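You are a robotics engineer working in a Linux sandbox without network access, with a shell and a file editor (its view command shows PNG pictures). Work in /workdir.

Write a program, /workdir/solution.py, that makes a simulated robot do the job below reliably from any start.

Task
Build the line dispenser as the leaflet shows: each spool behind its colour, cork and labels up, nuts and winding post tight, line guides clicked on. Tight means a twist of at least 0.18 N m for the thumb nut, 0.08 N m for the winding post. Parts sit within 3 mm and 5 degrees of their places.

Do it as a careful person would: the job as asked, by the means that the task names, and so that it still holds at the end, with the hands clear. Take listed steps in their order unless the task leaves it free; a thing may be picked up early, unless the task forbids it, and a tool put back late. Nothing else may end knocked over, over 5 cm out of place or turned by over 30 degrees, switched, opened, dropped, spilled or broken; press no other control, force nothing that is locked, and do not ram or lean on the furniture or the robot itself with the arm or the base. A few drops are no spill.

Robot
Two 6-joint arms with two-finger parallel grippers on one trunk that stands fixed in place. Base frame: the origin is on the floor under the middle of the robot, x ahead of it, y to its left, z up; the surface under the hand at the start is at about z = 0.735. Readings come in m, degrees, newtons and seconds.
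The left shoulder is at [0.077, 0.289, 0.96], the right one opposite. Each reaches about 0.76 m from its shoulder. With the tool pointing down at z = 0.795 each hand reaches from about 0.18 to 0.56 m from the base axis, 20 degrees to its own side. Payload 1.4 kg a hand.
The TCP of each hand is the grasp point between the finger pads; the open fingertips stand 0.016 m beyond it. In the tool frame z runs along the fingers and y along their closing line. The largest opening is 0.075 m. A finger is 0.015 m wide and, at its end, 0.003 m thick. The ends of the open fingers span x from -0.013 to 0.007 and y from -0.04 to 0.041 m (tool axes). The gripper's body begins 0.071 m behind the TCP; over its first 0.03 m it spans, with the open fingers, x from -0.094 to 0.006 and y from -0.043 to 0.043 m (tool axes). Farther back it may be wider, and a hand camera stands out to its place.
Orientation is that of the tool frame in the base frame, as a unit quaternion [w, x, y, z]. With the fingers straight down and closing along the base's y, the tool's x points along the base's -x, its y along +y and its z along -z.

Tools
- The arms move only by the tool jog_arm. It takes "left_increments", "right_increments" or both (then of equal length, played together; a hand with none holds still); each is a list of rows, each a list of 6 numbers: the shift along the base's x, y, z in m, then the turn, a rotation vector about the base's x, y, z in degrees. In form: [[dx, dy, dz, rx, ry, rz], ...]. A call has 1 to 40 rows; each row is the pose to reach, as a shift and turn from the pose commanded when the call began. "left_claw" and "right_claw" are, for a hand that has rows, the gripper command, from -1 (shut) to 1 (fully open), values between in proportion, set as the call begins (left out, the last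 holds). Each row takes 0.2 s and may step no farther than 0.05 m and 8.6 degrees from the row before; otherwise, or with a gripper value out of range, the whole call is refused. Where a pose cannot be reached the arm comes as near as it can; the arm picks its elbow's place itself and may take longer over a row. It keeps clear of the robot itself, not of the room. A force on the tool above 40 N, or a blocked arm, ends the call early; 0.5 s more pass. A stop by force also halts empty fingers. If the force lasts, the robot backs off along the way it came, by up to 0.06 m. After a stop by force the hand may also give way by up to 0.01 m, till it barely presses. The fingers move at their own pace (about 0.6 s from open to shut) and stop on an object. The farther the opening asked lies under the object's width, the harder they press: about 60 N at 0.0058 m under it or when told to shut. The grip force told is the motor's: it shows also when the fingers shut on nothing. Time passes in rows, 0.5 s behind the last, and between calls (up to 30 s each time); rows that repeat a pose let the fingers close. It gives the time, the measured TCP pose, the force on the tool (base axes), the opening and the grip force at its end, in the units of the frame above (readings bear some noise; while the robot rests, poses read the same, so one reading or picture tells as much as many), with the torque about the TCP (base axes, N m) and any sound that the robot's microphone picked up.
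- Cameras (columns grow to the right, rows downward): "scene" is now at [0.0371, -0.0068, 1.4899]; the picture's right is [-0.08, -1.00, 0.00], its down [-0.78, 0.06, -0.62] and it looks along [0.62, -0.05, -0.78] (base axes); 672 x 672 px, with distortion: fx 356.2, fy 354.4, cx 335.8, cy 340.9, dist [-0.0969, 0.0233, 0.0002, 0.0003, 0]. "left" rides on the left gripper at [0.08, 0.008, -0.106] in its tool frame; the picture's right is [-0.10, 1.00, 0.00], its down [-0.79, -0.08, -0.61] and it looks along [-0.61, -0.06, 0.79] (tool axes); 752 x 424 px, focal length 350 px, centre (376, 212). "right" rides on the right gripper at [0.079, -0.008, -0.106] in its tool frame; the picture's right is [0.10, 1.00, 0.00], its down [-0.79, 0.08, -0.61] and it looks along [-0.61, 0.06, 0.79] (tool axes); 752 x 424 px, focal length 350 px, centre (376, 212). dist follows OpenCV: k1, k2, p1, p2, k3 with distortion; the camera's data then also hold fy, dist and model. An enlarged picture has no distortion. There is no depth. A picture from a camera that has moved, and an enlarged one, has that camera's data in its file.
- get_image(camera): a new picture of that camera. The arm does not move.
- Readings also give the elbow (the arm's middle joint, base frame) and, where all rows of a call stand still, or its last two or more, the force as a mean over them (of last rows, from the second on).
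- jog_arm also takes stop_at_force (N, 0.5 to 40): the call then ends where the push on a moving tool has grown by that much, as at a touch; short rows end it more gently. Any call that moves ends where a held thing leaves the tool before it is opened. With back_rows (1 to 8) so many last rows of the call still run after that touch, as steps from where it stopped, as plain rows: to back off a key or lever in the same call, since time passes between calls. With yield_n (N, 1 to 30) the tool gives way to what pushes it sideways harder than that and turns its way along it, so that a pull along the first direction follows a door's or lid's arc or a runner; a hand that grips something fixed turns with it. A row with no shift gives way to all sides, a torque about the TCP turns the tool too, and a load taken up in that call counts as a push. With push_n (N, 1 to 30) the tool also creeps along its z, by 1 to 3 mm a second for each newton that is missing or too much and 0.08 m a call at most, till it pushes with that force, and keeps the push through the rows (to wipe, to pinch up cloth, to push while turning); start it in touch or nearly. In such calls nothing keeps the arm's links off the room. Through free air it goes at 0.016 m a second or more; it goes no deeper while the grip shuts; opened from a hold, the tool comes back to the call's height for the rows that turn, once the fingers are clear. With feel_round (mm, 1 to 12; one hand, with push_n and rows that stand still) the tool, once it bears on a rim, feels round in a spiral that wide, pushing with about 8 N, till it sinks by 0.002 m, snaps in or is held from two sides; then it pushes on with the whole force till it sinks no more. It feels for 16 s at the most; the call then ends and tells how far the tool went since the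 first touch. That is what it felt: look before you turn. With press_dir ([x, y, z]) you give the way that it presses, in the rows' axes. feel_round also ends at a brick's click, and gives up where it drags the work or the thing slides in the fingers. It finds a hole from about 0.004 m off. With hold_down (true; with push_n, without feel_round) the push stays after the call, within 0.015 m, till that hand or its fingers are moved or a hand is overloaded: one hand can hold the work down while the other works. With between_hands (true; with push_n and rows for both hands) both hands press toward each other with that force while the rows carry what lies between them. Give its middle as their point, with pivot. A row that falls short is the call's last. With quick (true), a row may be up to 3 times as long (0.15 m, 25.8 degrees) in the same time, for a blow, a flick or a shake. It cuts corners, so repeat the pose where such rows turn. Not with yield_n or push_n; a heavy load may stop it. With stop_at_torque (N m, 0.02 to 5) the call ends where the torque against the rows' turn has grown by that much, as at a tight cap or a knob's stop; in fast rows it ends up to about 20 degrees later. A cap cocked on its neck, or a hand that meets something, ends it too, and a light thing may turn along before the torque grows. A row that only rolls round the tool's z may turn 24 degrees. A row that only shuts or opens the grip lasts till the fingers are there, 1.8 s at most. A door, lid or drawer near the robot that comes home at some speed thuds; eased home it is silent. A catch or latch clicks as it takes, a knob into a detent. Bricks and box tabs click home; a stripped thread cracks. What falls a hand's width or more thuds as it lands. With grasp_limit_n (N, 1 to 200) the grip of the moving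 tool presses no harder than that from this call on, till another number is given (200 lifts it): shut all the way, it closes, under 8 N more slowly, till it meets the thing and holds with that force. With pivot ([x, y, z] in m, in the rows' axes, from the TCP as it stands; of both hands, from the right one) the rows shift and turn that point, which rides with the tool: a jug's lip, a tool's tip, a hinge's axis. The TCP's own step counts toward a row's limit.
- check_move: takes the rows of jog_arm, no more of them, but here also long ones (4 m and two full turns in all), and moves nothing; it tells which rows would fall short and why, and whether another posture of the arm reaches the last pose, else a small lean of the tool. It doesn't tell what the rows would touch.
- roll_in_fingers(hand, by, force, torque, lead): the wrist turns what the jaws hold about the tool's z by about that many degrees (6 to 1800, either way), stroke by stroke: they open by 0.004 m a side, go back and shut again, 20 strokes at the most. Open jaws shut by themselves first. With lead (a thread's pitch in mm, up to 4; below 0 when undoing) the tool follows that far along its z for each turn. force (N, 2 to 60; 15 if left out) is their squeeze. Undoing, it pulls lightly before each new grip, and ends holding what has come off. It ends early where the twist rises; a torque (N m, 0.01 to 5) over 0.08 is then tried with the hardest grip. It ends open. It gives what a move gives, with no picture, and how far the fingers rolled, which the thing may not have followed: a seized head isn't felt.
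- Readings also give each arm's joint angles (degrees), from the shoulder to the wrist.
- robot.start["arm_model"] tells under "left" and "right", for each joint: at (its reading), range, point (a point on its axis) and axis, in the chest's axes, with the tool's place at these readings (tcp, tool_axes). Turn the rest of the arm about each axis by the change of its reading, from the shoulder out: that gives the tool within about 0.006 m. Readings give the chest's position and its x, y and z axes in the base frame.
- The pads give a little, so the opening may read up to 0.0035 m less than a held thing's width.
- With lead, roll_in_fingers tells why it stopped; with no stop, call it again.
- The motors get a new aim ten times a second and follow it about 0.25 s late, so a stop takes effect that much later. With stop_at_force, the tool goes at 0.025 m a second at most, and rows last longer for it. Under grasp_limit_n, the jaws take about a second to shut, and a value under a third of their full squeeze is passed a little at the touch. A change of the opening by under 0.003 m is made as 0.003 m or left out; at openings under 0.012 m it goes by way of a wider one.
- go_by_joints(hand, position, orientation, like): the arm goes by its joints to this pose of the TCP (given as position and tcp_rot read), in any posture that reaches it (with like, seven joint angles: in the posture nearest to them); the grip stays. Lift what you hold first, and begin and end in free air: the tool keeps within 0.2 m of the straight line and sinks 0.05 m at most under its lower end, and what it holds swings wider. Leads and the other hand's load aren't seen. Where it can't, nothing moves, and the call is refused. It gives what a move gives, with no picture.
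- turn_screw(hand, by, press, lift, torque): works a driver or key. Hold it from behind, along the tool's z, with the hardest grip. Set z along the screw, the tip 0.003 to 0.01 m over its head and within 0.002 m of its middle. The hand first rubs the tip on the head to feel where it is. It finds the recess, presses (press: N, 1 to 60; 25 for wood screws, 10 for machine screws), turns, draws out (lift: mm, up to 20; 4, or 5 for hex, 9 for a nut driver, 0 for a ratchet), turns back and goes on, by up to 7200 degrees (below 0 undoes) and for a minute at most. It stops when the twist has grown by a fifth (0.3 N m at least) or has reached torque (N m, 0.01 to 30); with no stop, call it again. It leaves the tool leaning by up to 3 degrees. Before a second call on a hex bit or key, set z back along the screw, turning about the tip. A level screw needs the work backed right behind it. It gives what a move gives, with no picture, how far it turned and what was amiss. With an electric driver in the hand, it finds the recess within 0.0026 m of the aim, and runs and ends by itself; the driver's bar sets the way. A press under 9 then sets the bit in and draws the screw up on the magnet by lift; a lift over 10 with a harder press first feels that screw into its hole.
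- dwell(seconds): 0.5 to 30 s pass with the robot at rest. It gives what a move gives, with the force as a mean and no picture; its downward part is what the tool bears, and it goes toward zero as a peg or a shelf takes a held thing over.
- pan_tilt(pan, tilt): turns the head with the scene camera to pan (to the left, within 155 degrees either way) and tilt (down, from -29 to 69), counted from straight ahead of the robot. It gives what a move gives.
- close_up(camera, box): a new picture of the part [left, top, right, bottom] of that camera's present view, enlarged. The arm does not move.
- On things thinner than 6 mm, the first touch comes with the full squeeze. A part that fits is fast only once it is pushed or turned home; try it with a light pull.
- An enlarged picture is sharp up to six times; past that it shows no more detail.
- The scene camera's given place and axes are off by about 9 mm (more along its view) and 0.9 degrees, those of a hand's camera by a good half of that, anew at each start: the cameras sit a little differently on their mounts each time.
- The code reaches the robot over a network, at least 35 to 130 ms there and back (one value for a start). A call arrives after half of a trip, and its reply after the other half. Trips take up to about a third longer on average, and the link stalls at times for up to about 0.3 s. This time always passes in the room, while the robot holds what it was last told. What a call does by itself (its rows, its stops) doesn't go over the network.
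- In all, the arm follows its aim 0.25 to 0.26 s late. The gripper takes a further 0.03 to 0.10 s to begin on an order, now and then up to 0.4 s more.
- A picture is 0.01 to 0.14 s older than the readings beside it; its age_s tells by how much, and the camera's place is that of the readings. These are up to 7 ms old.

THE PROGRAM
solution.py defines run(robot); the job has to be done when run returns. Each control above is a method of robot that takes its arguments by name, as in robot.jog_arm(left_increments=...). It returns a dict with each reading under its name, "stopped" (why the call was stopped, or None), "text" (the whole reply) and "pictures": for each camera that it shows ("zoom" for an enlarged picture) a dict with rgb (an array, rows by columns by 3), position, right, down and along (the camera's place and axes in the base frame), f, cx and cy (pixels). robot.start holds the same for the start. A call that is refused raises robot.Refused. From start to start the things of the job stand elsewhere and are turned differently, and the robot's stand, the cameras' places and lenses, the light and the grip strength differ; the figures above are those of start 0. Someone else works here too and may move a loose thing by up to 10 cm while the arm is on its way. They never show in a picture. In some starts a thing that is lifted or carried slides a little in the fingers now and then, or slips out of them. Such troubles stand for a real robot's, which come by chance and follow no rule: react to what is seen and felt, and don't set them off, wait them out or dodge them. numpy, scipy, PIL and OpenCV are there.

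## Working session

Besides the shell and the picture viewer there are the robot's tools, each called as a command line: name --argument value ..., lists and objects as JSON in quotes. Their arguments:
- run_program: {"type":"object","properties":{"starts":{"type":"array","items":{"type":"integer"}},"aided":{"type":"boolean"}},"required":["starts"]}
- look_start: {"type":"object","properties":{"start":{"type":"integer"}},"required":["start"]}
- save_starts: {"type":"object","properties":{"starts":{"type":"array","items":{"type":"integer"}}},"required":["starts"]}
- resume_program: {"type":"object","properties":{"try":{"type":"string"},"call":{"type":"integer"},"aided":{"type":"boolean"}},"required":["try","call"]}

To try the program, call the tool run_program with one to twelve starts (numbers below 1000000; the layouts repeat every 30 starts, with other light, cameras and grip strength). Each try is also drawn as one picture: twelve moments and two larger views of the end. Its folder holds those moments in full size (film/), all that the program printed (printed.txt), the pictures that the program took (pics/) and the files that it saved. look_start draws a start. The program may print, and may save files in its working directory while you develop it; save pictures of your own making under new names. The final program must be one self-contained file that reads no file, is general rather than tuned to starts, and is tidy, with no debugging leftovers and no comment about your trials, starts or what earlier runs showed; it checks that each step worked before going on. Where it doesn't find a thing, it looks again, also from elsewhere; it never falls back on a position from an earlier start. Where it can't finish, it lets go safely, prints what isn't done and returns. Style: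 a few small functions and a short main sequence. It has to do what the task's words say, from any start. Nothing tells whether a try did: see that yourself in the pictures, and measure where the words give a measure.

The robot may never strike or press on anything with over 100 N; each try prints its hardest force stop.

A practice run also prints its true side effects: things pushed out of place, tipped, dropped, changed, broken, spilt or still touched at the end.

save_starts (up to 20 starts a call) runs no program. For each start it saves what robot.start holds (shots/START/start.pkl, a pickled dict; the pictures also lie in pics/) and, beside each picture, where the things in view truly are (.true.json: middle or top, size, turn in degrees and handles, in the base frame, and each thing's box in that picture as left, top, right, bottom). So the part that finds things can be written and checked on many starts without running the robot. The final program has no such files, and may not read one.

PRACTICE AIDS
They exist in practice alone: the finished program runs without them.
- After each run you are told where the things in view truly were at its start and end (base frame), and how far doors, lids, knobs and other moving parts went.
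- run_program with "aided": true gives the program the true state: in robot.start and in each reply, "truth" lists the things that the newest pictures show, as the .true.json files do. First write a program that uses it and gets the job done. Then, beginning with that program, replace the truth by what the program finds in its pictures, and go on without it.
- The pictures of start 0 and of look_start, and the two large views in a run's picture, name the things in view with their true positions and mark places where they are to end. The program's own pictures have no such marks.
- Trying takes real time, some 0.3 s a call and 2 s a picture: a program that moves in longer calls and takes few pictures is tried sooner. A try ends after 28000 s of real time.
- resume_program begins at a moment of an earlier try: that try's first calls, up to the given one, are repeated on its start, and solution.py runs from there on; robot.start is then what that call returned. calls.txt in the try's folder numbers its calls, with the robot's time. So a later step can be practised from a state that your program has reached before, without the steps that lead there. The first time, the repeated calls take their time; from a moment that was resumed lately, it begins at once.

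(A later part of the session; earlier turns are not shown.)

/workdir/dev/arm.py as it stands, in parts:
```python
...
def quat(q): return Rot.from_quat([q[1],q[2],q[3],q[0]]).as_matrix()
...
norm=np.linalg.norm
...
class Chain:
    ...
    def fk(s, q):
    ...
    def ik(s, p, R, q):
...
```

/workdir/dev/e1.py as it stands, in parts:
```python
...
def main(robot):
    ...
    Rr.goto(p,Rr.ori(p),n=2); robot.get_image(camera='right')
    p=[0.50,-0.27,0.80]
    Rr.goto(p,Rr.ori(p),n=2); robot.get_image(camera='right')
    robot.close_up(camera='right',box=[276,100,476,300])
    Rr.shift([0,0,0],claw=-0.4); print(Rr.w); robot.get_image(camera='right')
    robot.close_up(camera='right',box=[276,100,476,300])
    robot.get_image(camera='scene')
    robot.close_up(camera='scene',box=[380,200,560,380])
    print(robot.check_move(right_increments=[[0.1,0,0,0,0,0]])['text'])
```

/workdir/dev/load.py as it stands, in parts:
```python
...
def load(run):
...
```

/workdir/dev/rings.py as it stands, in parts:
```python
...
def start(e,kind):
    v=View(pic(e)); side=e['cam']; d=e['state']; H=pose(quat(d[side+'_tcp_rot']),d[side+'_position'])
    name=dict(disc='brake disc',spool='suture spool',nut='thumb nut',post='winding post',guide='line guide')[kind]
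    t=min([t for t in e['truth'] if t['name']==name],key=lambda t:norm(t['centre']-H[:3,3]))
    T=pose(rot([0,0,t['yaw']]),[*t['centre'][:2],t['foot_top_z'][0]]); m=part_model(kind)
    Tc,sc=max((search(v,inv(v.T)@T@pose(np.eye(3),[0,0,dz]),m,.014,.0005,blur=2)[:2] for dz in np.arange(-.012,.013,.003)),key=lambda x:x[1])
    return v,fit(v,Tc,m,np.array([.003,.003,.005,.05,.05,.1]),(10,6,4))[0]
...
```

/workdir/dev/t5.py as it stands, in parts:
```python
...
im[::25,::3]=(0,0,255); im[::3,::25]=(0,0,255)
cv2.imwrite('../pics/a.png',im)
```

```bash
cd /workdir/dev; cat vis1.py vis2.py cal.py
```

```text
def unit(v):
    v=np.asarray(v,float); return v/norm(v,axis=-1,keepdims=True)
def opponent(rgb):
    L=np.log(rgb+10)
    return np.stack([L.mean(-1),L[...,0]-L[...,1],L[...,1]-L[...,2]],-1)
class View:
    def __init__(s,pic):
        s.rgb=pic['rgb'].astype(np.float32)
        s.T=pose(Rot.from_matrix(np.array([pic['right'],pic['down'],pic['along']]).T).as_matrix(),pic['position'])
        s.f=pic['f']; s.c=np.array([pic['cx'],pic['cy']])-0.5
        s.h,s.w=s.rgb.shape[:2]
        o=opponent(cv2.GaussianBlur(s.rgb,(0,0),1.0))
        t=o[::4,::4].reshape(-1,3)
        t=t[(t[:,0]>4.2)&(abs(t[:,1]+.16)<.13)&(abs(t[:,2]+.16)<.13)]
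        s.table=np.median(t,0) if len(t)>50 else np.array([5.1,-.12,-.13])
        s.o=o-s.table.astype(np.float32)
    def px(s,X):
        return X[...,:2]/np.maximum(X[...,2:],1e-3)*s.f+s.c
    def sample(s,img,uv):
        uv=uv.astype(np.float32)
        return cv2.remap(img,uv[...,0],uv[...,1],cv2.INTER_LINEAR,borderMode=cv2.BORDER_CONSTANT,borderValue=(np.nan,)*3)
def classes(o):
    l,a,b=np.moveaxis(o,-1,0)
    with np.errstate(invalid='ignore'):
        return dict(table=(a+b<.13)&(a+b>-.25)&(l>-.9),pale=(a+b>.17)&(a<.26)&(b<.35)&(l>-.6),blue=a+b<-.3,yellow=(b>.62)&(a>.1),red=(a>.29)&(b<.62))
SLOT=np.array([-.092,-.012,.068]); LAB=(.028,-.0497,-.03685); PT=.010; RHO=.0023
def rect_edges(x0,x1,y0,y1,z,step,gap):
    P,N=[],[]
    for a,b,n in (((x0,y0),(x1,y0),(0,-1)),((x1,y0),(x1,y1),(1,0)),((x1,y1),(x0,y1),(0,1)),((x0,y1),(x0,y0),(-1,0))):
        a,b=np.array(a),np.array(b); L=norm(b-a)
        for t in np.linspace(gap/L,1-gap/L,max(3,int(L/step))):
            P.append([*(a+(b-a)*t),z]); N.append([*n,0])
    return np.array(P),np.array(N,float)
def plate_model(eye):
    P,N=rect_edges(-.14,.14,-.065,.065,0,.005,.005)
    far=np.sum((eye-P)*N,1)<0; P,N=P[far],N[far]
    Tn=np.cross([0,0,1],N); P=P-RHO*(N+[0,0,1]); out=unit(np.cross(Tn,eye-P))
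    out=[(P+RHO*out,Tn,out,(.25,.13,.16),(.4,.06,.08))]
    for x,d,sd in zip(SLOT,((-.5,-.35,-.5),(-.3,.1,.8),(-.75,.25,.18)),((.2,.15,.18),(.2,.06,.3),(.25,.11,.14))):
        P,N=rect_edges(x-LAB[0],x+LAB[0],LAB[1],LAB[2],0,.003,.002)
        out.append((P,np.cross([0,0,1],N),N,d,sd))
    return out
def find_edges(v,T,group,reach,gap=2,win=3):
    P,Tn,N,want,spread=group
    X=apply(T,P); uv=v.px(X)
    t=unit(v.px(X+1e-4*Tn@T[:3,:3].T)-uv); n=np.c_[t[:,1],-t[:,0]]
    n*=np.sign(np.sum(n*(v.px(X+1e-4*N@T[:3,:3].T)-uv),1,keepdims=True)+1e-12)
    pad=gap+win; s=np.arange(-reach-pad,reach+pad+1)
    at=uv[:,None]+n[:,None]*s[None,:,None]
    prof=sum(v.sample(v.rgb,at+k*t[:,None]) for k in(-1,0,1))/3
    M=2*reach+1
    side=lambda k0:sum(prof[:,k0+k:k0+k+M] for k in range(win))/win
    a,b=side(0+1),side(pad+gap)
    d=opponent(a)-opponent(b)
    miss=np.sum(((d-want)/spread)**2,-1)
    e=a-b; e2=np.sum(e*e,-1)+1e-6
    g=[np.sum((prof[:,pad+k-1:pad+k-1+M]-prof[:,pad+k+1:pad+k+1+M])*e,-1)/np.sqrt(e2) for k in(-1,0,1)]
    with np.errstate(invalid='ignore'):
        good=(miss<7)&(g[1]>=g[0])&(g[1]>=g[2])&(g[1]>.25*np.sqrt(e2))&(X[:,2:]>.02)
    score=np.where(good,np.sqrt(np.abs(g[1]))*np.exp(-miss/8-.5*(s[pad:-pad]/(reach+1))**2),0)
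    k=score.argmax(1); i=np.arange(len(k)); ok=score[i,k]>0
    g0,g1,g2=(x[i,k] for x in g)
    off=k-reach+.5*(g0-g2)/np.minimum(g0-2*g1+g2,-1e-6)
    return P[ok],(uv+n*off[:,None])[ok],n[ok],d[i,k][ok]
def nudge(T,x):
    return pose(T[:3,:3]@cv2.Rodrigues(x[3:])[0],T[:3,3]+T[:3,:3]@x[:3])
def fit(v,T,model,sigma,reaches,T0=None):
    T0=T.copy() if T0 is None else T0
    for reach in reaches:
        found=[find_edges(v,T,g,reach) for g in model(inv(T)[:3,3])]
        P,uv,n,_=(np.concatenate(x) for x in zip(*found))
        if len(P)<6: return T,dict(n=0,rms=9,found=found,cov=np.eye(6),r=np.zeros(len(P)))
        for c in np.geomspace(max(reach/2,.8),max(reach/8,.6),5):
            X=apply(T,P); r=np.sum((v.px(X)-uv)*n,1)
            g=np.c_[n,-np.sum(n*X[:,:2],1)/X[:,2]]*v.f/X[:,2:]@T[:3,:3]
            J=np.c_[g,np.cross(P,g)]; w=1/(1+(r/c)**2)**2/c**2
            D=inv(T0)@T; x0=np.r_[D[:3,3],cv2.Rodrigues(D[:3,:3])[0].ravel()]
            H=J.T@(J*w[:,None])+np.diag(1/sigma**2)
            T=nudge(T,-np.linalg.solve(H,J.T@(w*r)+x0/sigma**2))
    inl=abs(r)<1.5
    return T,dict(n=int(inl.sum()),rms=float(np.sqrt(np.mean(r[inl]**2))) if inl.any() else 9,found=found,cov=inv(H),r=r)
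def coarse_plate(v,T,span,turns,cell=.002):
    """T: plate in camera. search in plane"""
    gx=np.arange(-.16-span,.16+span,cell); gy=np.arange(-.085-span,.085+span,cell)
    x,y=np.meshgrid(np.arange(-.16,.16,cell),np.arange(-.085,.085,cell))
    ins=(abs(x)<.14)&(abs(y)<.065); lab=[(abs(x-c)<LAB[0])&(y>LAB[1])&(y<LAB[2]) for c in SLOT]
    tm=dict(table=np.where(ins,-1,.5),pale=np.where(ins,.3,-1)-1.*sum(lab),blue=4.*lab[0],yellow=4.*lab[1],red=4.*lab[2])
    best=(-1e9,T)
    G=np.stack([*np.meshgrid(gx,gy),np.zeros((len(gy),len(gx)))],-1)
    for a in turns:
        Ta=T@pose(rot([0,0,a]),[0,0,0])
        C=classes(v.sample(v.o,v.px(apply(Ta,G))))
        sc=sum(cv2.matchTemplate(C[k].astype(np.float32),tm[k].astype(np.float32),cv2.TM_CCORR) for k in tm)
        _,m,_,(i,j)=cv2.minMaxLoc(sc)
        if m>best[0]: best=(m,Ta@pose(np.eye(3),[i*cell-span,j*cell-span,0]))
    return best[1],best[0]
def draw(v,T,model,info=None):
    im=v.rgb[:,:,::-1].astype(np.uint8).copy()
    for g in model(inv(T)[:3,3]):
        for u in v.px(apply(T,g[0])):
            if np.all(abs(u)<3000): cv2.circle(im,(int(u[0]*16),int(u[1]*16)),12,(0,0,255),-1,cv2.LINE_AA,4)
    if info:
        for u,r in zip(np.concatenate([f[1] for f in info['found']]),info['r']): cv2.circle(im,(int(u[0]*16),int(u[1]*16)),16,(0,255,0) if abs(r)<1.5 else (255,0,255),-1,cv2.LINE_AA,4)
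    return im
RINGS=dict(disc=[(18.55,10,-1),(18.96,7.4,.35),(18.96,.35,.35),(5.33,10,-1)],
           spool=[(26.6,28,-1),(26.6,0,.35),(26.6,1.9,.75),(5.3,28,-1)],
           nut=[(13.95,15.4,-1),(13.45,16,.75),(13.95,5.4,.35),(5.15,16,-1)],
           post=[(6,62,-1),(10,20,.3),(10,.5,.35)])
SIDES=dict(post=[(6,24,60),(10,2,18)])
def round_edges(kind,eye):
    P,Tn=[],[]; toward=np.arctan2(eye[1],eye[0])
    for r,z,arc in RINGS[kind]:
        a=np.linspace(-1,1,48 if r>8 else 24,endpoint=False)*np.pi; a=a[np.cos(a)>=arc]+toward
        out=np.c_[np.cos(a),np.sin(a),0*a]; P.append((out*r+z*UP)*1e-3); Tn.append(np.cross(UP,out))
    for r,z0,z1 in SIDES.get(kind,()):
        for a in toward+np.array([-1,1])*np.arccos(min(1,r*1e-3/norm(eye[:2]))):
            z=np.arange(z0,z1,1.5); P.append((np.outer(z,UP)+[r*np.cos(a),r*np.sin(a),0])*1e-3); Tn.append(np.tile(UP,(len(z),1)))
    return np.vstack(P),np.vstack(Tn)
GUIDE=np.array([.009,.007,.022])
def box_edges(eye):
    lo,hi=GUIDE*[-1,-1,0],GUIDE; P,Tn=[],[]
    front=lambda k,s:eye[k]>hi[k] if s else eye[k]<lo[k]
    for k in range(3):
        i,j=(k+1)%3,(k+2)%3
        for a in(0,1):
            for b in(0,1):
                if front(i,a)!=front(j,b):
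                    for t in np.arange(lo[k]+.0015,hi[k]-.001,.001):
                        p=np.zeros(3); p[[k,i,j]]=t,(lo,hi)[a][i],(lo,hi)[b][j]; P.append(p); Tn.append(np.eye(3)[k])
    return np.array(P),np.array(Tn)
def part_model(kind):
    def model(eye):
        P,Tn=box_edges(eye) if kind=='guide' else round_edges(kind,eye)
        return [(P,Tn,unit(np.cross(Tn,eye-P)),0,1e3)]
    return model
def orient(v,blur):
    L=np.log(cv2.GaussianBlur(v.rgb,(0,0),1.0)+25)
    gx,gy=(cv2.Sobel(L,-1,*d)/8 for d in((1,0),(0,1)))
    c,s,m=(gx*gx-gy*gy).mean(-1),(2*gx*gy).mean(-1),(gx*gx+gy*gy).mean(-1)
    return cv2.GaussianBlur(np.dstack([c,s])/(m+.012**2)[...,None],(0,0),blur)
def search(v,T,model,span,cell,turns=(0,),blur=1.):
    """T in camera. returns score map and poses"""
    O=orient(v,blur); g=np.arange(-span,span+1e-9,cell); G=np.stack(np.meshgrid(g,g,[0]),-1).reshape(-1,3)
    best=np.full(len(G),-1.); turn=np.zeros(len(G))
    for a in turns:
        Ta=T@pose(rot([0,0,a]),[0,0,0]); P,Tn=model(inv(Ta)[:3,3])[0][:2]
        X=apply(Ta,P); t=unit(v.px(X+1e-4*Tn@Ta[:3,:3].T)-v.px(X))
        want=np.c_[t[:,1]**2-t[:,0]**2,-2*t[:,0]*t[:,1]]
        uv=v.px((G@T[:3,:3].T)[:,None].astype(np.float32)+X[None].astype(np.float32))
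        sc=np.einsum('gpk,pk->g',np.nan_to_num(v.sample(O,uv)),want)/len(P)
        turn[sc>best]=a; best=np.maximum(best,sc)
    k=best.argmax()
    return T@pose(rot([0,0,turn[k]]),G[k]),best[k],best.reshape(len(g),-1)
TIP=np.array([.0065,.0015,.014])
def finger_tip(v,shade,C,side,width):
    x,y=np.meshgrid(np.arange(.034,-.022,-.0002),side*(width/2+np.arange(-.014,.024,.0002)),indexing='ij')
    uv=v.px(apply(inv(C),np.stack([x,y,np.full_like(x,.016)],-1)))
    dark=(v.sample(shade,uv)<.66).astype(np.uint8)
    lab=cv2.connectedComponents(cv2.morphologyEx(dark,cv2.MORPH_OPEN,np.ones((5,5))))[1]
    if not lab.any(): return None
    m=lab==np.bincount(lab[lab>0]).argmax()
    top=np.nonzero(m.any(1))[0][0]
    if top==0 or top>len(m)-20 or m[top+4].sum()>28: return None
    return uv[top,int(round(np.nonzero(m[top+4])[0].mean()))]
def mount_error(views,widths):
    grey=[cv2.GaussianBlur(v.rgb.mean(-1),(0,0),.7) for v in views]
    behind=np.max([g/np.median(g[:140]) for g in grey],0)
    C=inv(views[0].H)@views[0].T; P,uv=[],[]
    for v,g,w in zip(views,grey,widths):
        shade=g/np.median(g[:140])/np.maximum(behind,.8)
        for side in(-1,1):
            t=finger_tip(v,shade,C,side,w)
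            if t is not None: P.append((TIP+[0,w/2,0])*[1,side,1]); uv.append(t)
    if len(P)<5: return None,9
    fix=lambda x:C@pose(rot(x[3:]),x[:3]*1e-3)@inv(C)
    miss=lambda x:np.r_[(v.px(apply(inv(fix(x)@C),P))-uv).ravel()/.4,x/[5,5,7,.6,.8,.8]]
    x=least_squares(miss,np.zeros(6),loss='soft_l1').x
    print('  cal',x,len(P),(miss(x)[:-6]*.4).round(1))
    return fix(x),np.sort(np.abs(miss(x)[:-6]).reshape(-1,2).max(1))[4]*.4
from scipy.optimize import least_squares

def calibrate(a):
    for y in(.27,.2,.36):
        a.go(([.27,y*a.sg,.87],facing(0,-18)),hold=1); V,W=[],[]
        for w in(.075,.05,.025):
            a.grip(w); V.append(a.look()); W.append(a.w)
        fix,err=mount_error(V,W)
        if err<1: a.fix=fix; return
```

```bash
cd /workdir/dev; cat util.py act.py rec.py mk.sh load.py mont.py; cat e14.py
```

```text
def run(robot):
    robot=Rec(robot)
    try: main(robot)
    finally: robot.save()
def tr(r,name): return [t for t in r.get('truth') or [] if t['name']==name]
def show(r,*names):
    for n in names:
        for t in tr(r,n): print('    T',n,t['centre'],t['yaw'],t['tilt'])
def st(a,m=''):
    r=a.last; print(m,'p',(a.p*1e3).round(1),'r',rvec(a.R@DOWN).round(1),'F',a.F,'Tq',a.Tq,'w',a.w,r[a.side+'_grip_force'],r['stopped'] or '',[l for l in r['text'].split('\n') if ':' not in l or not l.startswith(('left','right','time','chest','head'))])
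def true_plate(r):
    t=tr(r,'dispenser base')[0]; return pose(rot([0,0,t['yaw']]),[*t['centre'][:2],PZ])
def see_plate(a,T):
    v=a.look(); Tc=inv(v.T)@T
    Tc,sc=coarse_plate(v,Tc,.04,range(-8,9,4))
    Tc,info=fit(v,Tc,plate_model,np.array([.02,.02,.02,.1,.1,.1]),(24,16,8,4,3))
    T=a.level(v.T@Tc,PZ); print('  plate',(T[:3,3]*1e3).round(1),heading(T[:3,0]).round(1),info['n'],round(info['rms'],2),'lean',a.lean,round(a.sag*1e3,1))
    return T
PZ=.747
NAME=dict(disc='brake disc',spool='suture spool',nut='thumb nut',guide='line guide',post='winding post')
TALL=dict(disc=.010,spool=.028,nut=.016,guide=.033,post=.062); WIDE=dict(disc=.037,spool=.052,nut=.027,guide=.018,post=.02)
HOLD=dict(disc=.0185,spool=.0175,nut=.021,guide=.026,post=.040)
def true_parts(r,kind): return [pose(rot([0,0,t['yaw']]),[*t['centre'][:2],t['foot_top_z'][0]]) for t in tr(r,NAME[kind])]
def zoom_on(a,p,half):
    c=a.look_cache; X=apply(inv(a.H@c[0]),p); u=X[:2]/X[2]*c[1]+c[2]; h=max(36,half/X[2]*c[1])
    u=np.clip(u,h,[752-h,424-h])
    return a.look([u[0]-h,u[1]-h,u[0]+h,u[1]+h])
def full(a):
    v=a.look(); a.look_cache=(inv(a.H)@v.T,v.f,v.c); return v
def see_part(a,kind,T,span=.02,v=None,sigma=(.003,.003,.004,.03,.03,.1)):
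    v=v or full(a); m=part_model(kind); k=v.f/350; v.k=k
    Tc,sc=max((search(v,inv(v.T)@T@pose(np.eye(3),[0,0,dz]),m,span,.001,range(-30,31,6) if kind=='guide' else (0,),blur=k)[:2] for dz in((-.008,0,.008) if span>.01 else (0,))),key=lambda x:x[1])
    Tc,info=fit(v,Tc,m,np.array(sigma),[int(x*k**.7) for x in(4,3,2)])
    print('  ',kind,'score',round(sc,2),info['n'],round(info['rms'],2),end=' ')
    return v.T@Tc
def stand(a,kind,T,span):
    T=a.level(see_part(a,kind,T,span),T[2,3]); print((T[:3,3]*1e3).round(1),'lean',a.lean,round(a.sag*1e3,1)); return T
def pick(a,kind,T,R,force=20):
    a.robot.tag=kind; top=T[2,3]+TALL[kind]
    a.go((np.r_[T[:2,3],max(top+.05,.85)],R),opening=min(.075,WIDE[kind]+.028))
    a.go((np.r_[T[:2,3],top+.045],R)); T=stand(a,kind,T,.025)
    for i in range(4):
        if kind=='guide': R=facing(heading(R[:3,1])-90+wrap(heading(T[:3,0])-heading(R[:3,1]),180))
        a.settle(np.r_[T[:2,3],top+.02],R); T=stand(a,kind,T,.006); e=(a.p-T[:3,3])[:2]; print('   off',e*1e3,rvec(a.R@R.T))
        if norm(e)<.002 and norm(rvec(a.R@R.T))<1.5: break
    zoom_on(a,T[:3,3]+TALL[kind]/2*UP,.04)
    for i in range(3):
        d=T[2,3]+HOLD[kind]-a.p[2]
        if d>-.0012: break
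        a.shift([0,0,d],step=.008,hold=1)
    st(a,'down'); T=see_part(a,kind,T,.004); print((T[:3,3]-a.p)*1e3)
    zoom_on(a,T[:3,3]+TALL[kind]/2*UP,.035)
    a.grip(0,grasp_limit_n=force); st(a,'shut'); G=inv(a.H)@T
    a.rise(.03); G=inv(a.H)@see_part(a,kind,a.H@G,.004); print('in hand',G[:3,3]*1e3,G[:3,2]); st(a,'up'); show(a.seen,NAME[kind])
    zoom_on(a,apply(a.H@G,TALL[kind]/2*UP),.025)
    return G
def align(a,kind,G,T,spot,z,yaw=None,tol=.0008):
    a.robot.tag='m'+kind
    def goal(dz):
        now=heading((a.H@G)[:3,0])+turn
        if yaw is not None: now+=wrap(heading(T[:3,0])-now,180)
        Hg=pose(rot([0,0,now]),apply(T,[*spot,z+dz]))@inv(G); return Hg[:3,3],Hg[:3,:3]
    turn=wrap(a.az(apply(T,[*spot,0]))-a.az(a.p)); p,R=goal(.02); p[2]=max(p[2],.86)
    a.go((np.r_[a.p[:2],p[2]],a.R),(p,R)); turn=0; T=see_plate(a,T); full(a)
    G=inv(a.H)@see_part(a,kind,a.H@G,.004,zoom_on(a,apply(a.H@G,TALL[kind]/2*UP),.035)); print(G[:3,3]*1e3,G[:3,2])
    for i in range(8):
        a.settle(*goal(.006)); v=full(a)
        Tc,info=fit(v,inv(v.T)@T,plate_model,np.array([.01,.01,.01,.05,.05,.05]),(16,8,4,3))
        T=a.level(v.T@Tc,PZ)
        rel=inv(T)@a.H@G; e=rel[:3,3]-[*spot,z]; print('plate',info['n'],round(info['rms'],2),'e',e*1e3,np.degrees(rel[:2,2]),heading(rel[:3,0]).round(1),a.lean)
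        if norm(e[:2])<tol and norm(rel[:2,2])<.03: break
    zoom_on(a,apply(T,[*spot,z]),.04); show(a.seen,NAME[kind],'dispenser base')
    return G,T,e[2]
def haul(a,S,T,to):
    p=apply(T,S+[0,0,.11]); Rg=a.least_tilt(p); a.go((p,Rg),opening=.03); T=see_plate(a,T)
    for z in(.085,):
        a.settle(apply(T,S+[0,0,z]),Rg); T=see_plate(a,T)
    for i in range(3):
        d=PZ+.026-a.p[2]
        if d<-.002: a.shift([0,0,d],step=.015,hold=1)
    a.grip(0,grasp_limit_n=30); st(a,'shut'); p0,R0=a.pr,a.Rr; q=a.q
    for i in range(30):
        d=np.r_[to-a.pr[:2],0]
        if norm(d)<.006: break
        p=a.pr+d*min(1,.02/norm(d)); p[2]=p0[2]; R=rot([0,0,a.az(p)-a.az(p0)])@R0
        lag=a.ch.ik(a.pc,a.Rc,a.q)-a.q
        qn=a.ch.ik(p,R,a.q); qn=qn+lag
        a.play(a.line(a.pc,a.Rc,*a.ch.fk(qn)[:2],.02))
        if i%2==0: a.look(); print(i,(a.p*1e3).round(),rvec(a.Rr@R.T).round(),a.F,lag.round(1),[(t['centre'][:2],t['yaw']) for t in tr(a.seen,'dispenser base')])
    a.play(a.line(a.pc,a.Rc,a.pr,a.Rr,.02)); st(a,'relax'); a.grip(.03); a.rise(.08); st(a)

def yaw_of(r,name,near): 
    t=[t for t in tr(r,name) if norm(np.array(t['centre'][:2])-near[:2])<.02]; return (t[0]['centre'],t[0]['yaw'],t[0]['tilt']) if t else None
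def strokes(a,kind,n,tq,force=25,pitch=.00125):
    c=a.p.copy(); z=a.p[2]+.003; az=a.az(c)
    for k in range(n):
        a.grip(.07); a.rise(.012); p=np.r_[c[:2],z]
        a.go((p+.02*UP,facing(az)),(p+.02*UP,facing(az+90)))
        for j in range(4):
            a.settle(p,facing(az+90)); e=a.p-p
            if norm(e)<.003: break
        a.grip(0,grasp_limit_n=force); q0=a.q.copy(); t0=a.Tq[2]
        ts=np.arange(1,25)/24
        a.play([(a.pc-UP*.002*min(1,3*t),rot(a.Rc[:,2]*190*t)@a.Rc) for t in ts],stop_at_torque=tq)
        a.look(); print(k,j,(e*1e3).round(1),'w',a.w,'roll',(a.q-q0)[5].round(),(a.p*1e3).round(1),a.F,t0,a.Tq,a.last['stopped'],yaw_of(a.seen,NAME[kind],c))
        z-=pitch/2
        if a.last['stopped'] or a.w<.005: print(a.last['text'][:200],a.last['text'][-200:]); break

# ---- development recorder ----
import pickle as _pk, time as _tm
class Rec:
    def __init__(s, robot, verbose=False):
        s.r=robot; s.start=robot.start; s.Refused=robot.Refused; s.log=[]; s.verbose=verbose; s.tag=''
        s.log.append(('start',{},s.strip(robot.start),''))
    def strip(s,res):
        d={k:v for k,v in res.items() if k!='pictures'}
        d['pictures']={c:{k:v for k,v in p.items() if k!='rgb'} for c,p in (res.get('pictures') or {}).items()}
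        return d
    def __getattr__(s,name):
        f=getattr(s.r,name)
        def g(**kw):
            try: res=f(**kw)
            except s.Refused as e:
                s.log.append((name,kw,{'refused':str(e)},s.tag)); raise
            s.log.append((name,kw,s.strip(res),s.tag))
            if s.verbose: print('##',len(s.log)-1,name,res['text'])
            return res
        return g
    def save(s):
        _pk.dump(s.log,open('log.pkl','wb'))
    def mark(s,name,arms,**things):
        n=len(s.log)-1+globals().get('CALL0',0); print('MARK',name,'call',n)
        _pk.dump(dict(model={k:MODEL[0][k] for k in('arm_model','chest position')},arms=[{k:getattr(a,k) for k in('pc','Rc','lean','sag','lag','fix')} for a in arms],things=things,call=n),open(f'mark_{name}.pkl','wb'))
MODEL=[]
def begin(robot):
    if 'STATE' in globals():
        S=_pk.loads(STATE); globals().setdefault('CALL0',S.get('call',0)); MODEL.append(S['model']); A=[Arm(robot,k,S['model']) for k in('left','right')]
        for a,d in zip(A,S['arms']): a.__dict__.update(d)
        return A,S['things']
    MODEL.append(robot.start)
    return [Arm(robot,k) for k in('left','right')],None
cd /workdir/dev; cat arm.py vis1.py vis2.py cal.py rec.py util.py "$@" > ../solution.py
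[ -n "$ST" ] && python -c "print('STATE=',open('$ST','rb').read())" >> ../solution.py
python -m py_compile ../solution.py
import pickle,glob,cv2,os,numpy as np
def load(run):
    run=run if os.path.isdir(run) else glob.glob(f'/workdir/runs/{int(run):03d}_*')[0]
    log=pickle.load(open(run+'/log.pkl','rb'))
    fs=[f for f in sorted(glob.glob(run+'/pics/*.png'),key=lambda f:int(os.path.basename(f).split('_')[0])) if not os.path.basename(f).startswith('000_') and os.path.exists(f[:-4]+'.json')]
    fs=fs[-sum(len(r.get('pictures') or {}) for n,kw,r,t in log[1:]):]
    out=[];k=0;last=log[0][2]
    for i,(n,kw,r,tag) in enumerate(log):
        if 'left_position' in r: last=r
        if i and r.get('pictures'):
            for c,p in r['pictures'].items():
                if k>=len(fs): break
                assert fs[k].endswith(c+'.png'),(fs[k],c)
                out.append(dict(i=i,file=fs[k],pic=p,cam=kw.get('camera'),tag=tag,state=last,truth=r.get('truth'),kind=c)); k+=1
    return log,out
def pic(e):
    p=dict(e['pic']); p['rgb']=cv2.imread(e['file'])[:,:,::-1].copy(); return p
import sys,cv2,numpy as np
def mont(fs,cols=2,out='/workdir/pics/a.png',w=None):
    ims=[cv2.imread(f) if isinstance(f,str) else f for f in fs]
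    if w: ims=[cv2.resize(i,(w,int(round(i.shape[0]*w/i.shape[1]))),interpolation=cv2.INTER_AREA) for i in ims]
    for i,f in enumerate(fs):
        if isinstance(f,str): cv2.putText(ims[i],f.split('/')[-1][:-4],(4,16),0,0.55,(0,0,255),2)
    W=max(i.shape[1] for i in ims); rows=[]
    for k in range(0,len(ims),cols):
        row=ims[k:k+cols]; H=max(i.shape[0] for i in row)
        c=np.zeros((H,W*cols,3),np.uint8)
        for j,i in enumerate(row): c[:i.shape[0],j*W:j*W+i.shape[1]]=i
        rows.append(c)
    cv2.imwrite(out,np.vstack(rows))
if __name__=='__main__':
    mont(sys.argv[3:],int(sys.argv[1]),w=int(sys.argv[2]) or None)
def main(robot):
    (L,R),W=begin(robot); T=W['T']; a=R; G=W['G']
    for i in range(7):
        a.play([(a.pc,rot(a.Rc[:,2]*1.5)@a.Rc)]*3); a.look(); print(i,a.q[5].round(1),a.Tq,a.F,yaw_of(a.seen,'thumb nut',a.p))
        if a.Tq[2]>.4: break
    a.play([(a.pr,a.Rr)]*2); a.grip(.06); a.rise(.05); full(a); zoom_on(a,apply(T,[SLOT[1],.028,.04]),.04)
    p=np.array([.3,-.3,.9]); a.go((p,facing(0)))
    r=robot.get_image(camera='scene'); kind='guide'
    robot.mark('free',(L,R),T=T)
    Tp=min(true_parts(r,kind),key=lambda T:norm(T[:2,3]-[.41,-.27])); Rg=facing(a.az(Tp[:3,3]),0)
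    G=pick(a,kind,Tp,Rg,50)
    G,T,h=align(a,kind,G,T,[SLOT[1]+.00025,-.0241],.0084,yaw=0)
    robot.mark('guide',(L,R),T=T,G=G,h=h)
    for d in(h+.003,.005,.005,.008,.008,.008,.008,.008):
        a.shift([0,0,-d],step=.004,hold=1); st(a,'in'); z=apply(inv(T),(a.H@G)[:3,3])*1e3; a.look(); print(z,yaw_of(a.seen,NAME[kind],a.p))
        if 'click' in a.last['text']: break
    full(a); zoom_on(a,(a.H@G)[:3,3],.03)
    a.play(a.line(a.pc,a.Rc,a.pr,a.Rr)); a.grip(.035); a.rise(.03); full(a); show(a.seen,NAME[kind]); zoom_on(a,apply(T,[SLOT[1],-.024,.01]),.03); a.rise(.05)
    a.go((p,facing(0))); r=robot.get_image(camera='scene'); kind='post'
    robot.mark('free2',(L,R),T=T)
    Tp=true_parts(r,kind)[0]; Rg=facing(a.az(Tp[:3,3]),0)
    G=pick(a,kind,Tp,Rg,30)
    robot.mark('post',(L,R),T=T,G=G)
```

View /workdir/start0/pics/000_scene.png

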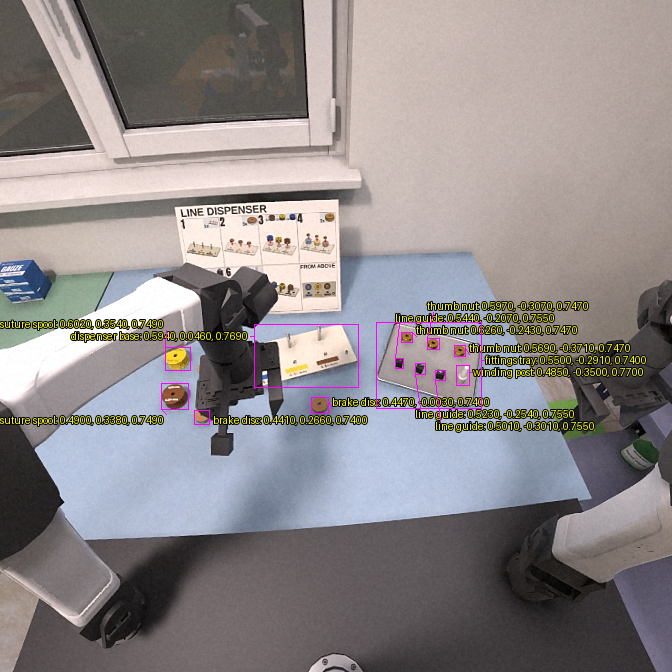

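```bash
cd /workdir; ls runs; ls runs/017_start9/pics | grep png | tr '\n' ' '; cat runs/017_start9/printed.txt | cut -c1-260 | tail -70; cat dump.py
```

```text
003_start10
004_start10
005_start9
006_start9
007_start10
008_start20
009_start0
009_start13
009_start22
010_start9
011_start9
012_start9
013_start9
014_start9
015_start6
016_start9
017_start9
410_right.png 412_right.png 414_right.png 416_right.png 418_right.png 420_right.png 422_right.png 424_right.png 428_right.png 429_zoom.png 431_scene.png 434_right.png 436_right.png 438_right.png 440_right.png 441_zoom.png 443_right.png 444_zoom.png 447_right.png 448_zoom.png 450_right.png 451_right.png 452_zoom.png 454_right.png 456_right.png 458_right.png 461_right.png 463_right.png 465_right.png 467_right.png 468_zoom.png 470_right.png 472_right.png 474_right.png 476_right.png 478_right.png 480_right.png 482_right.png 484_right.png 485_right.png 486_zoom.png 490_right.png 491_zoom.png 494_scene.png 0 42.3 [-0.03 -0.03  0.01] [-1.7 -1.1 -0.4] ([0.327, -0.012, 0.793], 33.0, 0)
1 42.5 [0.04 0.01 0.16] [-1.4 -0.8 -0.4] ([0.327, -0.012, 0.793], 33.0, 0)
2 43.0 [ 0.14 -0.01  0.23] [ 0.2 -0.4  0.3] ([0.327, -0.012, 0.793], 33.0, 0)
3 43.9 [ 0.16 -0.08  0.29] [2.7 1.6 1.3] ([0.327, -0.012, 0.793], 32.0, 0)
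4 45.2 [ 0.17 -0.02  0.32] [2.8 1.6 2. ] ([0.327, -0.012, 0.793], 31.0, 0)
5 46.5 [ 0.16 -0.07  0.32] [3.3 1.5 2.1] ([0.327, -0.012, 0.793], 30.0, 0)
6 48.6 [0.   0.08 0.31] [3.9 2.1 2. ] ([0.327, -0.012, 0.793], 29.0, 0)
MARK free call 381
   guide score 0.89 96 0.11 [ 412.3 -270.5  739. ] lean [-1.37  0.39  0.  ] 8.8
   guide score 0.8 95 0.2 [ 407.8 -272.8  739. ] lean [-1.74  1.71  0.  ] 3.4
   off [7.72 1.56] [0.32 1.33 1.97]
   guide score 0.87 94 0.23 [ 407.7 -272.8  739. ] lean [-1.6   1.78  0.  ] 3.5
   off [-0.51 -0.93] [0.26 0.29 1.67]
   guide score 0.88 96 0.24 [ 407.7 -272.7  739. ] lean [-1.55  1.92  0.  ] 3.0
   off [-0.12  0.07] [0.19 0.42 1.32]
down p [ 408.4 -272.7  764.9] r [ 0.2  0.3 -6.1] F [ 0.1 -0.1  2.3] Tq [0.04 0.04 0.  ] w 0.0461 0.1  ['stops so far: 1']
   guide score 0.87 93 0.31 [ -0.12  -0.05 -25.14]
shut p [ 408.6 -272.5  764.8] r [ 0.3  0.3 -6.4] F [-1.4 -1.3  2.9] Tq [0.07 0.02 0.04] w 0.0173 51.4  ['stops so far: 1']
   guide score 0.69 86 0.41 in hand [ 0.3   0.15 25.06] [ 0.03 -0.02 -1.  ]
up p [ 410.9 -272.6  791.7] r [ 0.3  0.1 -5.2] F [-0.4 -0.2 -2. ] Tq [ 0.01 -0.05 -0.09] w 0.0173 50.5  ['stops so far: 1']
    T line guide [0.403, -0.222, 0.755] -78.0 0
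    T line guide [0.409, -0.274, 0.782] -95.0 0
    T line guide [0.411, -0.325, 0.755] -81.0 0
  plate [303.1 -32.6 747. ] -63.7 216 0.11 lean [-2.19  0.96  0.  ] -2.0
   guide score 0.62 76 0.46 [ 3.    0.84 22.42] [ 0.05  0.01 -1.  ]
plate 202 0.19 e [2.47 0.7  6.48] [-0.03 -0.01] 0.8 [-2.27  1.02  0.  ]
plate 202 0.16 e [ 2.54 -0.72  5.45] [0.01 0.07] 1.2 [-2.27  0.99  0.  ]
plate 201 0.15 e [ 1.1  -0.97  6.39] [-0.02 -0.02] 1.2 [-2.26  1.02  0.  ]
plate 202 0.19 e [0.13 0.96 5.87] [ 0.24 -0.06] 0.9 [-2.29  0.92  0.  ]
plate 204 0.17 e [1.58 0.55 6.34] [0.14 0.07] 1.3 [-2.25  1.01  0.  ]
plate 203 0.16 e [1.45 0.51 7.27] [ 0.05 -0.12] 1.3 [-2.27  1.06  0.  ]
plate 200 0.16 e [0.33 0.46 5.13] [ 0.07 -0.16] 1.0 [-2.27  1.02  0.  ]
    T line guide [0.403, -0.222, 0.755] -78.0 0
    T line guide [0.282, -0.036, 0.777] -61.0 3
    T line guide [0.411, -0.325, 0.755] -81.0 0
    T dispenser base [0.307, -0.035, 0.769] -63.0 0
MARK guide call 417
in p [280.5 -32.1 780.7] r [-0.3  2.7 28.7] F [-0.4 -0.8  5.6] Tq [ 0.09 -0.11  0.04] w 0.0173 50.7  ['stops so far: 1']
[-11.   -24.27  11.45] ([0.282, -0.037, 0.776], -61.0, 3)
in p [279.7 -32.2 779.5] r [-0.4  2.9 28.7] F [-0.9 -0.8  8. ] Tq [ 0.2  -0.27  0.02] w 0.0173 50.8  ['stops so far: 1']
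[-11.25 -25.13  10.26] ([0.281, -0.037, 0.775], -61.0, 4)
in p [279.  -32.6 778.5] r [-0.5  3.1 28.8] F [-1.6 -1.6  9.6] Tq [ 0.21 -0.37 -0.06] w 0.0173 51.1  ['stops so far: 1']
[-11.17 -25.99   9.27] ([0.28, -0.038, 0.774], -61.0, 4)
in p [278.  -33.3 777. ] r [-0.6  3.3 28.8] F [-3.4 -3.3 12.9] Tq [ 0.31 -0.53 -0.02] w 0.0175 51.3  ['stops so far: 1']
[-10.97 -27.29   7.79] ([0.279, -0.038, 0.773], -61.0, 4)
in p [277.8 -33.3 776.3] r [-0.6  3.4 28.8] F [-3.6 -3.5 19.1] Tq [ 0.31 -0.52 -0.07] w 0.0175 50.4  ['stops so far: 1']
[-11.03 -27.42   7.09] ([0.279, -0.038, 0.773], -61.0, 4)
in p [277.8 -33.3 775.8] r [-0.7  3.4 28.8] F [-4.1 -5.2 21.9] Tq [ 0.51 -0.88 -0.08] w 0.0175 50.8  ['stops so far: 1']
[-10.98 -27.43   6.59] ([0.279, -0.038, 0.773], -61.0, 4)
in p [277.7 -33.4 775.4] r [-0.9  3.9 28.8] F [-5.2 -6.4 26.5] Tq [ 0.66 -1.12 -0.09] w 0.0175 50.8  ['stops so far: 1']
[-10.91 -27.76   6.23] ([0.279, -0.038, 0.773], -61.0, 4)
in p [277.1 -34.  773.8] r [-1.3  4.2 28.6] F [-4.3 -6.5 30.5] Tq [ 0.72 -1.29 -0.06] w 0.0175 51.3  ['stops so far: 1']
[-10.55 -28.72   4.66] ([0.279, -0.039, 0.773], -61.0, 5)
    T line guide [0.403, -0.222, 0.755] -78.0 0
    T line guide [0.261, -0.05, 0.754] -60.0 90
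    T line guide [0.411, -0.325, 0.755] -81.0 0
MARK free2 call 443
Traceback (most recent call last):
  File "solution.py", line 357, in run
    try: main(robot)
         ~~~~^^^^^^^
  File "solution.py", line 482, in main
    Tp=true_parts(r,kind)[0]; Rg=facing(a.az(Tp[:3,3]),0)
       ~~~~~~~~~~~~~~~~~~^^^
IndexError: list index out of range
import json,pickle
for s in range(30):
    T={}
    for c in ('scene','left','right'):
        for t in json.load(open(f'shots/{s}/pics/000_{c}.true.json'))['things']:
            T[(t['name'],tuple(t['centre']))]=t
    d=pickle.load(open(f'shots/{s}/start.pkl','rb'))
    out=f"{s:2d} "
    for n in ('dispenser base','fittings tray','suture spool','brake disc','winding post'):
        out+=n.split()[-1][:3]+':'
        for (nn,c),t in T.items():
            if nn==n:
                out+=f"({c[0]:.2f},{c[1]:.2f}"+(f",{t['yaw']:.0f}" if n in('dispenser base','fittings tray') else '')+(f" T{t['tilt']}" if t['tilt'] else '')+')'
        out+=' '
    b=[t for (n,c),t in T.items() if n=='dispenser base'][0]
    print(out,b['foot_top_z'],{n for n,c in T}-{'dispenser base','fittings tray','suture spool','brake disc','winding post','thumb nut','line guide'}, d['head pan, tilt'])
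```

```bash
cd /workdir; cat > dump2.py <<'E'
import json,pickle,numpy as np
for s in range(30):
    T={}
    for c in ('scene','left','right'):
        for t in json.load(open(f'shots/{s}/pics/000_{c}.true.json'))['things']:
            T[(t['name'],tuple(t['centre']))]=t
    d=pickle.load(open(f'shots/{s}/start.pkl','rb'))
    sh=[np.array(d['arm_model'][k]['point'][0])[:2]+d['chest position'][:2] for k in('left','right')]
    out=f"{s:2d} "
    for n in ('dispenser base','fittings tray','suture spool','brake disc'):
        out+=n.split()[-1][:2]+':'
        for (nn,c),t in T.items():
            if nn==n:
                r=min(np.linalg.norm(np.array(c[:2])-h) for h in sh)
                out+=f"({c[0]*100:.0f},{c[1]*100:.0f}"+(f",{t['yaw']:.0f}" if n in('dispenser base','fittings tray') else f" r{r*100:.0f}")+')'
        out+=' '
    print(out)
print(sh)
E
python dump2.py
```

```text
 0 ba:(59,5,-77) tr:(55,-29,-114) sp:(66,27 r60)(60,35 r54)(49,34 r43) di:(44,27 r38)(45,-0 r49) 
 1 ba:(43,14,-143) tr:(44,-24,-67) sp:(54,45 r50)(45,42 r40) di:(38,33 r32)(53,33 r47)(45,34 r39) 
 2 ba:(46,14,-178) tr: sp:(58,32 r52)(66,38 r60)(47,36 r42) di:(55,43 r51)(69,12 r65)(41,26 r35) 
 3 ba:(46,3,-114) tr:(46,-38,-79) sp:(54,29 r48)(62,28 r56)(45,25 r39) di:(25,25 r20)(66,20 r61)(62,7 r60) 
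 4 ba:(42,-21,168) tr:(44,-45,-85) sp:(44,3 r47)(55,10 r52)(43,12 r41) di:(57,-1 r59)(66,-21 r61)(61,22 r56) 
 5 ba:(50,10,-8) tr:(57,-33,-62) sp:(59,31 r53)(78,31 r72)(45,23 r40) di:(68,18 r64)(72,4 r71)(51,-9 r50) 
 6 ba:(32,-2,-15) tr:(42,-32,-120) sp:(40,22 r35)(59,23 r54)(50,28 r44) di:(59,1 r60)(72,39 r67)(57,33 r52) 
 7 ba:(50,10,-13) tr:(53,-23,-125) sp:(54,31 r48)(66,31 r60)(40,33 r34) di:(48,45 r44)(58,40 r53)(77,32 r71) 
 8 ba:(43,21,177) tr:(49,-14,-66) sp:(55,39 r50)(74,36 r69)(46,45 r42) di:(60,9 r58)(64,28 r58)(34,44 r31) 
 9 ba:(50,4,-88) tr:(45,-29,-87) sp:(54,33 r48)(58,24 r53)(41,25 r35) di:(63,-7 r61)(55,41 r50)(66,6 r65) 
10 ba:(50,4,-91) tr:(55,-31,-114) sp:(54,31 r48)(76,26 r70)(37,34 r31) di:(68,8 r65)(38,-10 r38)(58,43 r54) 
11 ba:(59,2,-110) tr:(51,-38,-86) sp:(59,24 r54)(66,32 r60)(48,29 r42) di:(37,-8 r38)(44,6 r45)(76,23 r71) 
12 ba:(37,16,-160) tr:(52,-15,-111) sp:(48,42 r43)(44,56 r46) di:(64,35 r58)(59,26 r53) 
13 ba:(39,-18,-174) tr:(49,-53,-124) sp:(55,15 r51)(66,3 r66)(42,2 r45) di:(63,-11 r60)(62,19 r58)(61,-26 r55) 
14 ba:(43,14,9) tr:(53,-13,-102) sp:(47,38 r42)(67,54 r65)(53,52 r52) di:(56,32 r50)(65,20 r60)(42,28 r36) 
15 ba:(48,9,-94) tr:(50,-23,-76) sp:(55,37 r49)(76,33 r70)(46,35 r40) di:(34,12 r33)(66,24 r61)(59,-1 r60) 
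16 ba:(62,6,-66) tr:(54,-30,-87) sp:(59,31 r53)(62,41 r57)(53,42 r48) di:(68,48 r64)(46,30 r40)(44,5 r46) 
17 ba:(53,10,-87) tr:(42,-29,-114) sp:(55,33 r49)(64,39 r58)(36,23 r31) di:(39,11 r38)(55,46 r51)(61,46 r57) 
18 ba:(49,-18,173) tr:(49,-46,-92) sp:(57,5 r57)(68,18 r63)(56,15 r53) di:(38,-2 r43)(49,29 r43)(72,-2 r72) 
19 ba:(55,-2,-154) tr:(49,-30,-78) sp:(46,22 r41)(64,31 r58)(47,31 r41) di:(28,17 r25)(64,19 r59)(46,43 r42) 
20 ba:(65,9,-82) tr:(54,-25,-125) sp:(60,36 r54)(69,33 r63)(50,30 r44) di:(80,25 r74)(46,1 r50)(38,20 r34) 
21 ba:(53,2,68) tr:(52,-35,-99) sp:(59,22 r54)(69,27 r63)(45,24 r39) di:(61,37 r56)(52,26 r46)(68,-6 r67) 
22 ba:(39,12,25) tr:(49,-17,-63) sp:(60,46 r56)(77,45 r72)(50,44 r46) di:(42,34 r37)(55,32 r49)(63,29 r57) 
23 ba:(54,6,-26) tr:(44,-21,-82) sp:(61,31 r55)(33,41 r29) di:(44,49 r43)(68,33 r62) 
24 ba:(50,2,-71) tr:(52,-35,-78) sp:(54,31 r48)(74,31 r68)(45,32 r39) di:(50,22 r45)(58,22 r53)(64,18 r59) 
25 ba:(49,14,-9) tr:(55,-26,-70) sp:(56,28 r50)(73,26 r67)(51,40 r46) di:(38,29 r32)(41,0 r46) 
26 ba:(49,6,-24) tr:(54,-27,-110) sp:(59,40 r54)(73,29 r67)(41,38 r36) di:(42,27 r36)(68,18 r64)(71,4 r70) 
27 ba:(51,6,1) tr:(54,-20,-94) sp:(63,37 r58)(42,38 r37) di:(30,38 r25)(60,22 r55)(44,22 r38) 
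28 ba:(57,10,-103) tr:(48,-22,-72) sp:(44,31 r38)(59,48 r56)(33,31 r27) di:(45,43 r41)(35,6 r38)(46,50 r45) 
29 ba:(60,-7,-92) tr:(41,-28,-91) sp:(46,15 r43)(61,24 r55)(52,30 r46) di:(47,-8 r47)(41,6 r42)(49,5 r49) 
[array([0.0602, 0.2999]), array([ 0.0602, -0.3001])]
```

```bash
cd /workdir/dev; cat > k1.py <<'E'
exec(open('arm.py').read())
import pickle
S=pickle.load(open('../runs/017_start9/mark_free.pkl','rb'))
ch=Chain(S['model'],'right')
print(ch.lo,ch.hi); print(ch.fk(np.array([0,40,80,50,90,0.]))[3:],ch.fk(np.array([0,40,80,50,90,0.]))[:2])
D=[];T=[]
for run in('016','017'):
    log=pickle.load(open(f'../runs/{run}_start9/log.pkl','rb'))
    for n,kw,r,tag in log:
        if 'cmd' in r and r['cmd'][0]=='right' and not r['stopped']:
            rows=kw['right_increments']
            p=np.array(r['right_position']);R=quat(r['right_tcp_rot']); q=ch.ik(p,R,np.delete(r['right_joint angles'],2)); qc=ch.ik(r['cmd'][1],r['cmd'][2],q)
            J=ch.fk(q)[2]; tau=J.T@np.r_[r['right_wrist_force'],r['right_wrist_torque']]
            D.append(np.radians(qc-q)); T.append(tau)
D=np.array(D);T=np.array(T); print(len(D))
import matplotlib; matplotlib.use('Agg'); import matplotlib.pyplot as plt
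f,ax=plt.subplots(2,3,figsize=(12,7))
for j in range(6):
    ax.flat[j].plot(np.degrees(D[:,j]),T[:,j],'.'); k=np.polyfit(D[:,j],T[:,j],1); print(j,k,np.std(T[:,j]-np.polyval(k,D[:,j])))
plt.savefig('../pics/a.png',dpi=70)
E
python k1.py; python - <<'E'
import json
for t in json.load(open('/workdir/shots/0/pics/000_scene.true.json'))['things']:
    if t['name'] in('line guide','winding post','thumb nut'): print(t)
E
```

```text
[-148.  -88.    2.  -88.    2. -118.] [173. 118. 175.  88. 178. 118.]
(array([[ 0.06, -0.3 ,  0.92],
       [ 0.08, -0.3 ,  0.96],
       [ 0.25, -0.3 ,  1.16],
       [ 0.49, -0.3 ,  1.09],
       [ 0.54, -0.3 ,  1.03],
       [ 0.51, -0.3 ,  0.98]]), array([[ 0.  ,  0.  ,  1.  ],
       [ 0.  ,  1.  ,  0.  ],
       [ 0.  ,  1.  ,  0.  ],
       [ 0.  ,  1.  ,  0.  ],
       [-0.98, -0.  , -0.17],
       [ 0.17,  0.  , -0.98]])) (array([ 0.49, -0.3 ,  0.85]), array([[-0.98, -0.  ,  0.17],
       [-0.  ,  1.  ,  0.  ],
       [-0.17,  0.  , -0.98]]))
40
{'name': 'thumb nut', 'centre': [0.626, -0.243, 0.747], 'size': [0.027, 0.027, 0.016], 'yaw': -24.0, 'tilt': 0, 'foot_top_z': [0.739, 0.755], 'box': [401, 332, 412, 342]}
{'name': 'line guide', 'centre': [0.544, -0.207, 0.755], 'size': [0.018, 0.014, 0.033], 'yaw': -106.0, 'tilt': 0, 'foot_top_z': [0.739, 0.772], 'box': [395, 358, 403, 368]}
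{'name': 'thumb nut', 'centre': [0.597, -0.307, 0.747], 'size': [0.027, 0.027, 0.016], 'yaw': -24.0, 'tilt': 0, 'foot_top_z': [0.739, 0.755], 'box': [427, 338, 439, 349]}
{'name': 'line guide', 'centre': [0.523, -0.254, 0.755], 'size': [0.018, 0.014, 0.033], 'yaw': -126.0, 'tilt': 0, 'foot_top_z': [0.739, 0.772], 'box': [415, 363, 425, 374]}
{'name': 'thumb nut', 'centre': [0.569, -0.371, 0.747], 'size': [0.027, 0.027, 0.016], 'yaw': -24.0, 'tilt': 0, 'foot_top_z': [0.739, 0.755], 'box': [454, 345, 465, 356]}
{'name': 'line guide', 'centre': [0.501, -0.301, 0.755], 'size': [0.018, 0.014, 0.033], 'yaw': -109.0, 'tilt': 0, 'foot_top_z': [0.739, 0.772], 'box': [435, 370, 445, 380]}
{'name': 'winding post', 'centre': [0.485, -0.35, 0.77], 'size': [0.02, 0.02, 0.062], 'yaw': -24.0, 'tilt': 0, 'foot_top_z': [0.739, 0.801], 'box': [456, 365, 469, 385]}Traceback (most recent call last):
  File "/workdir/dev/k1.py", line 16, in <module>
    import matplotlib; matplotlib.use('Agg'); import matplotlib.pyplot as plt
    ^^^^^^^^^^^^^^^^^
ModuleNotFoundError: No module named 'matplotlib'
```

```bash
cd /workdir/dev; python - <<'E'
s=open('k1.py').read()
s=s[:s.index('import matplotlib')]+'''
for j in range(6):
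    k=np.polyfit(D[:,j],T[:,j],1); print(j,k,np.std(T[:,j]-np.polyval(k,D[:,j])).round(3),np.degrees(D[:,j]).min().round(1),np.degrees(D[:,j]).max().round(1))
'''
open('k1.py','w').write(s)
E
python k1.py | tail -7; cd ../runs/017_start9/pics; python /workdir/dev/mont.py 2 752 444_zoom.png 452_zoom.png 468_zoom.png 491_zoom.png
```

```text
40
0 [-6.05 -0.03] 0.196 -0.2 0.4
1 [-55.69  -0.52] 1.161 -2.6 7.1
2 [-71.41   0.7 ] 0.416 -0.8 2.6
3 [-12.45   0.02] 0.519 -10.3 1.1
4 [-2.64 -0.01] 0.107 -0.1 0.8
5 [-4.19  0.12] 0.053 0.6 4.9
```

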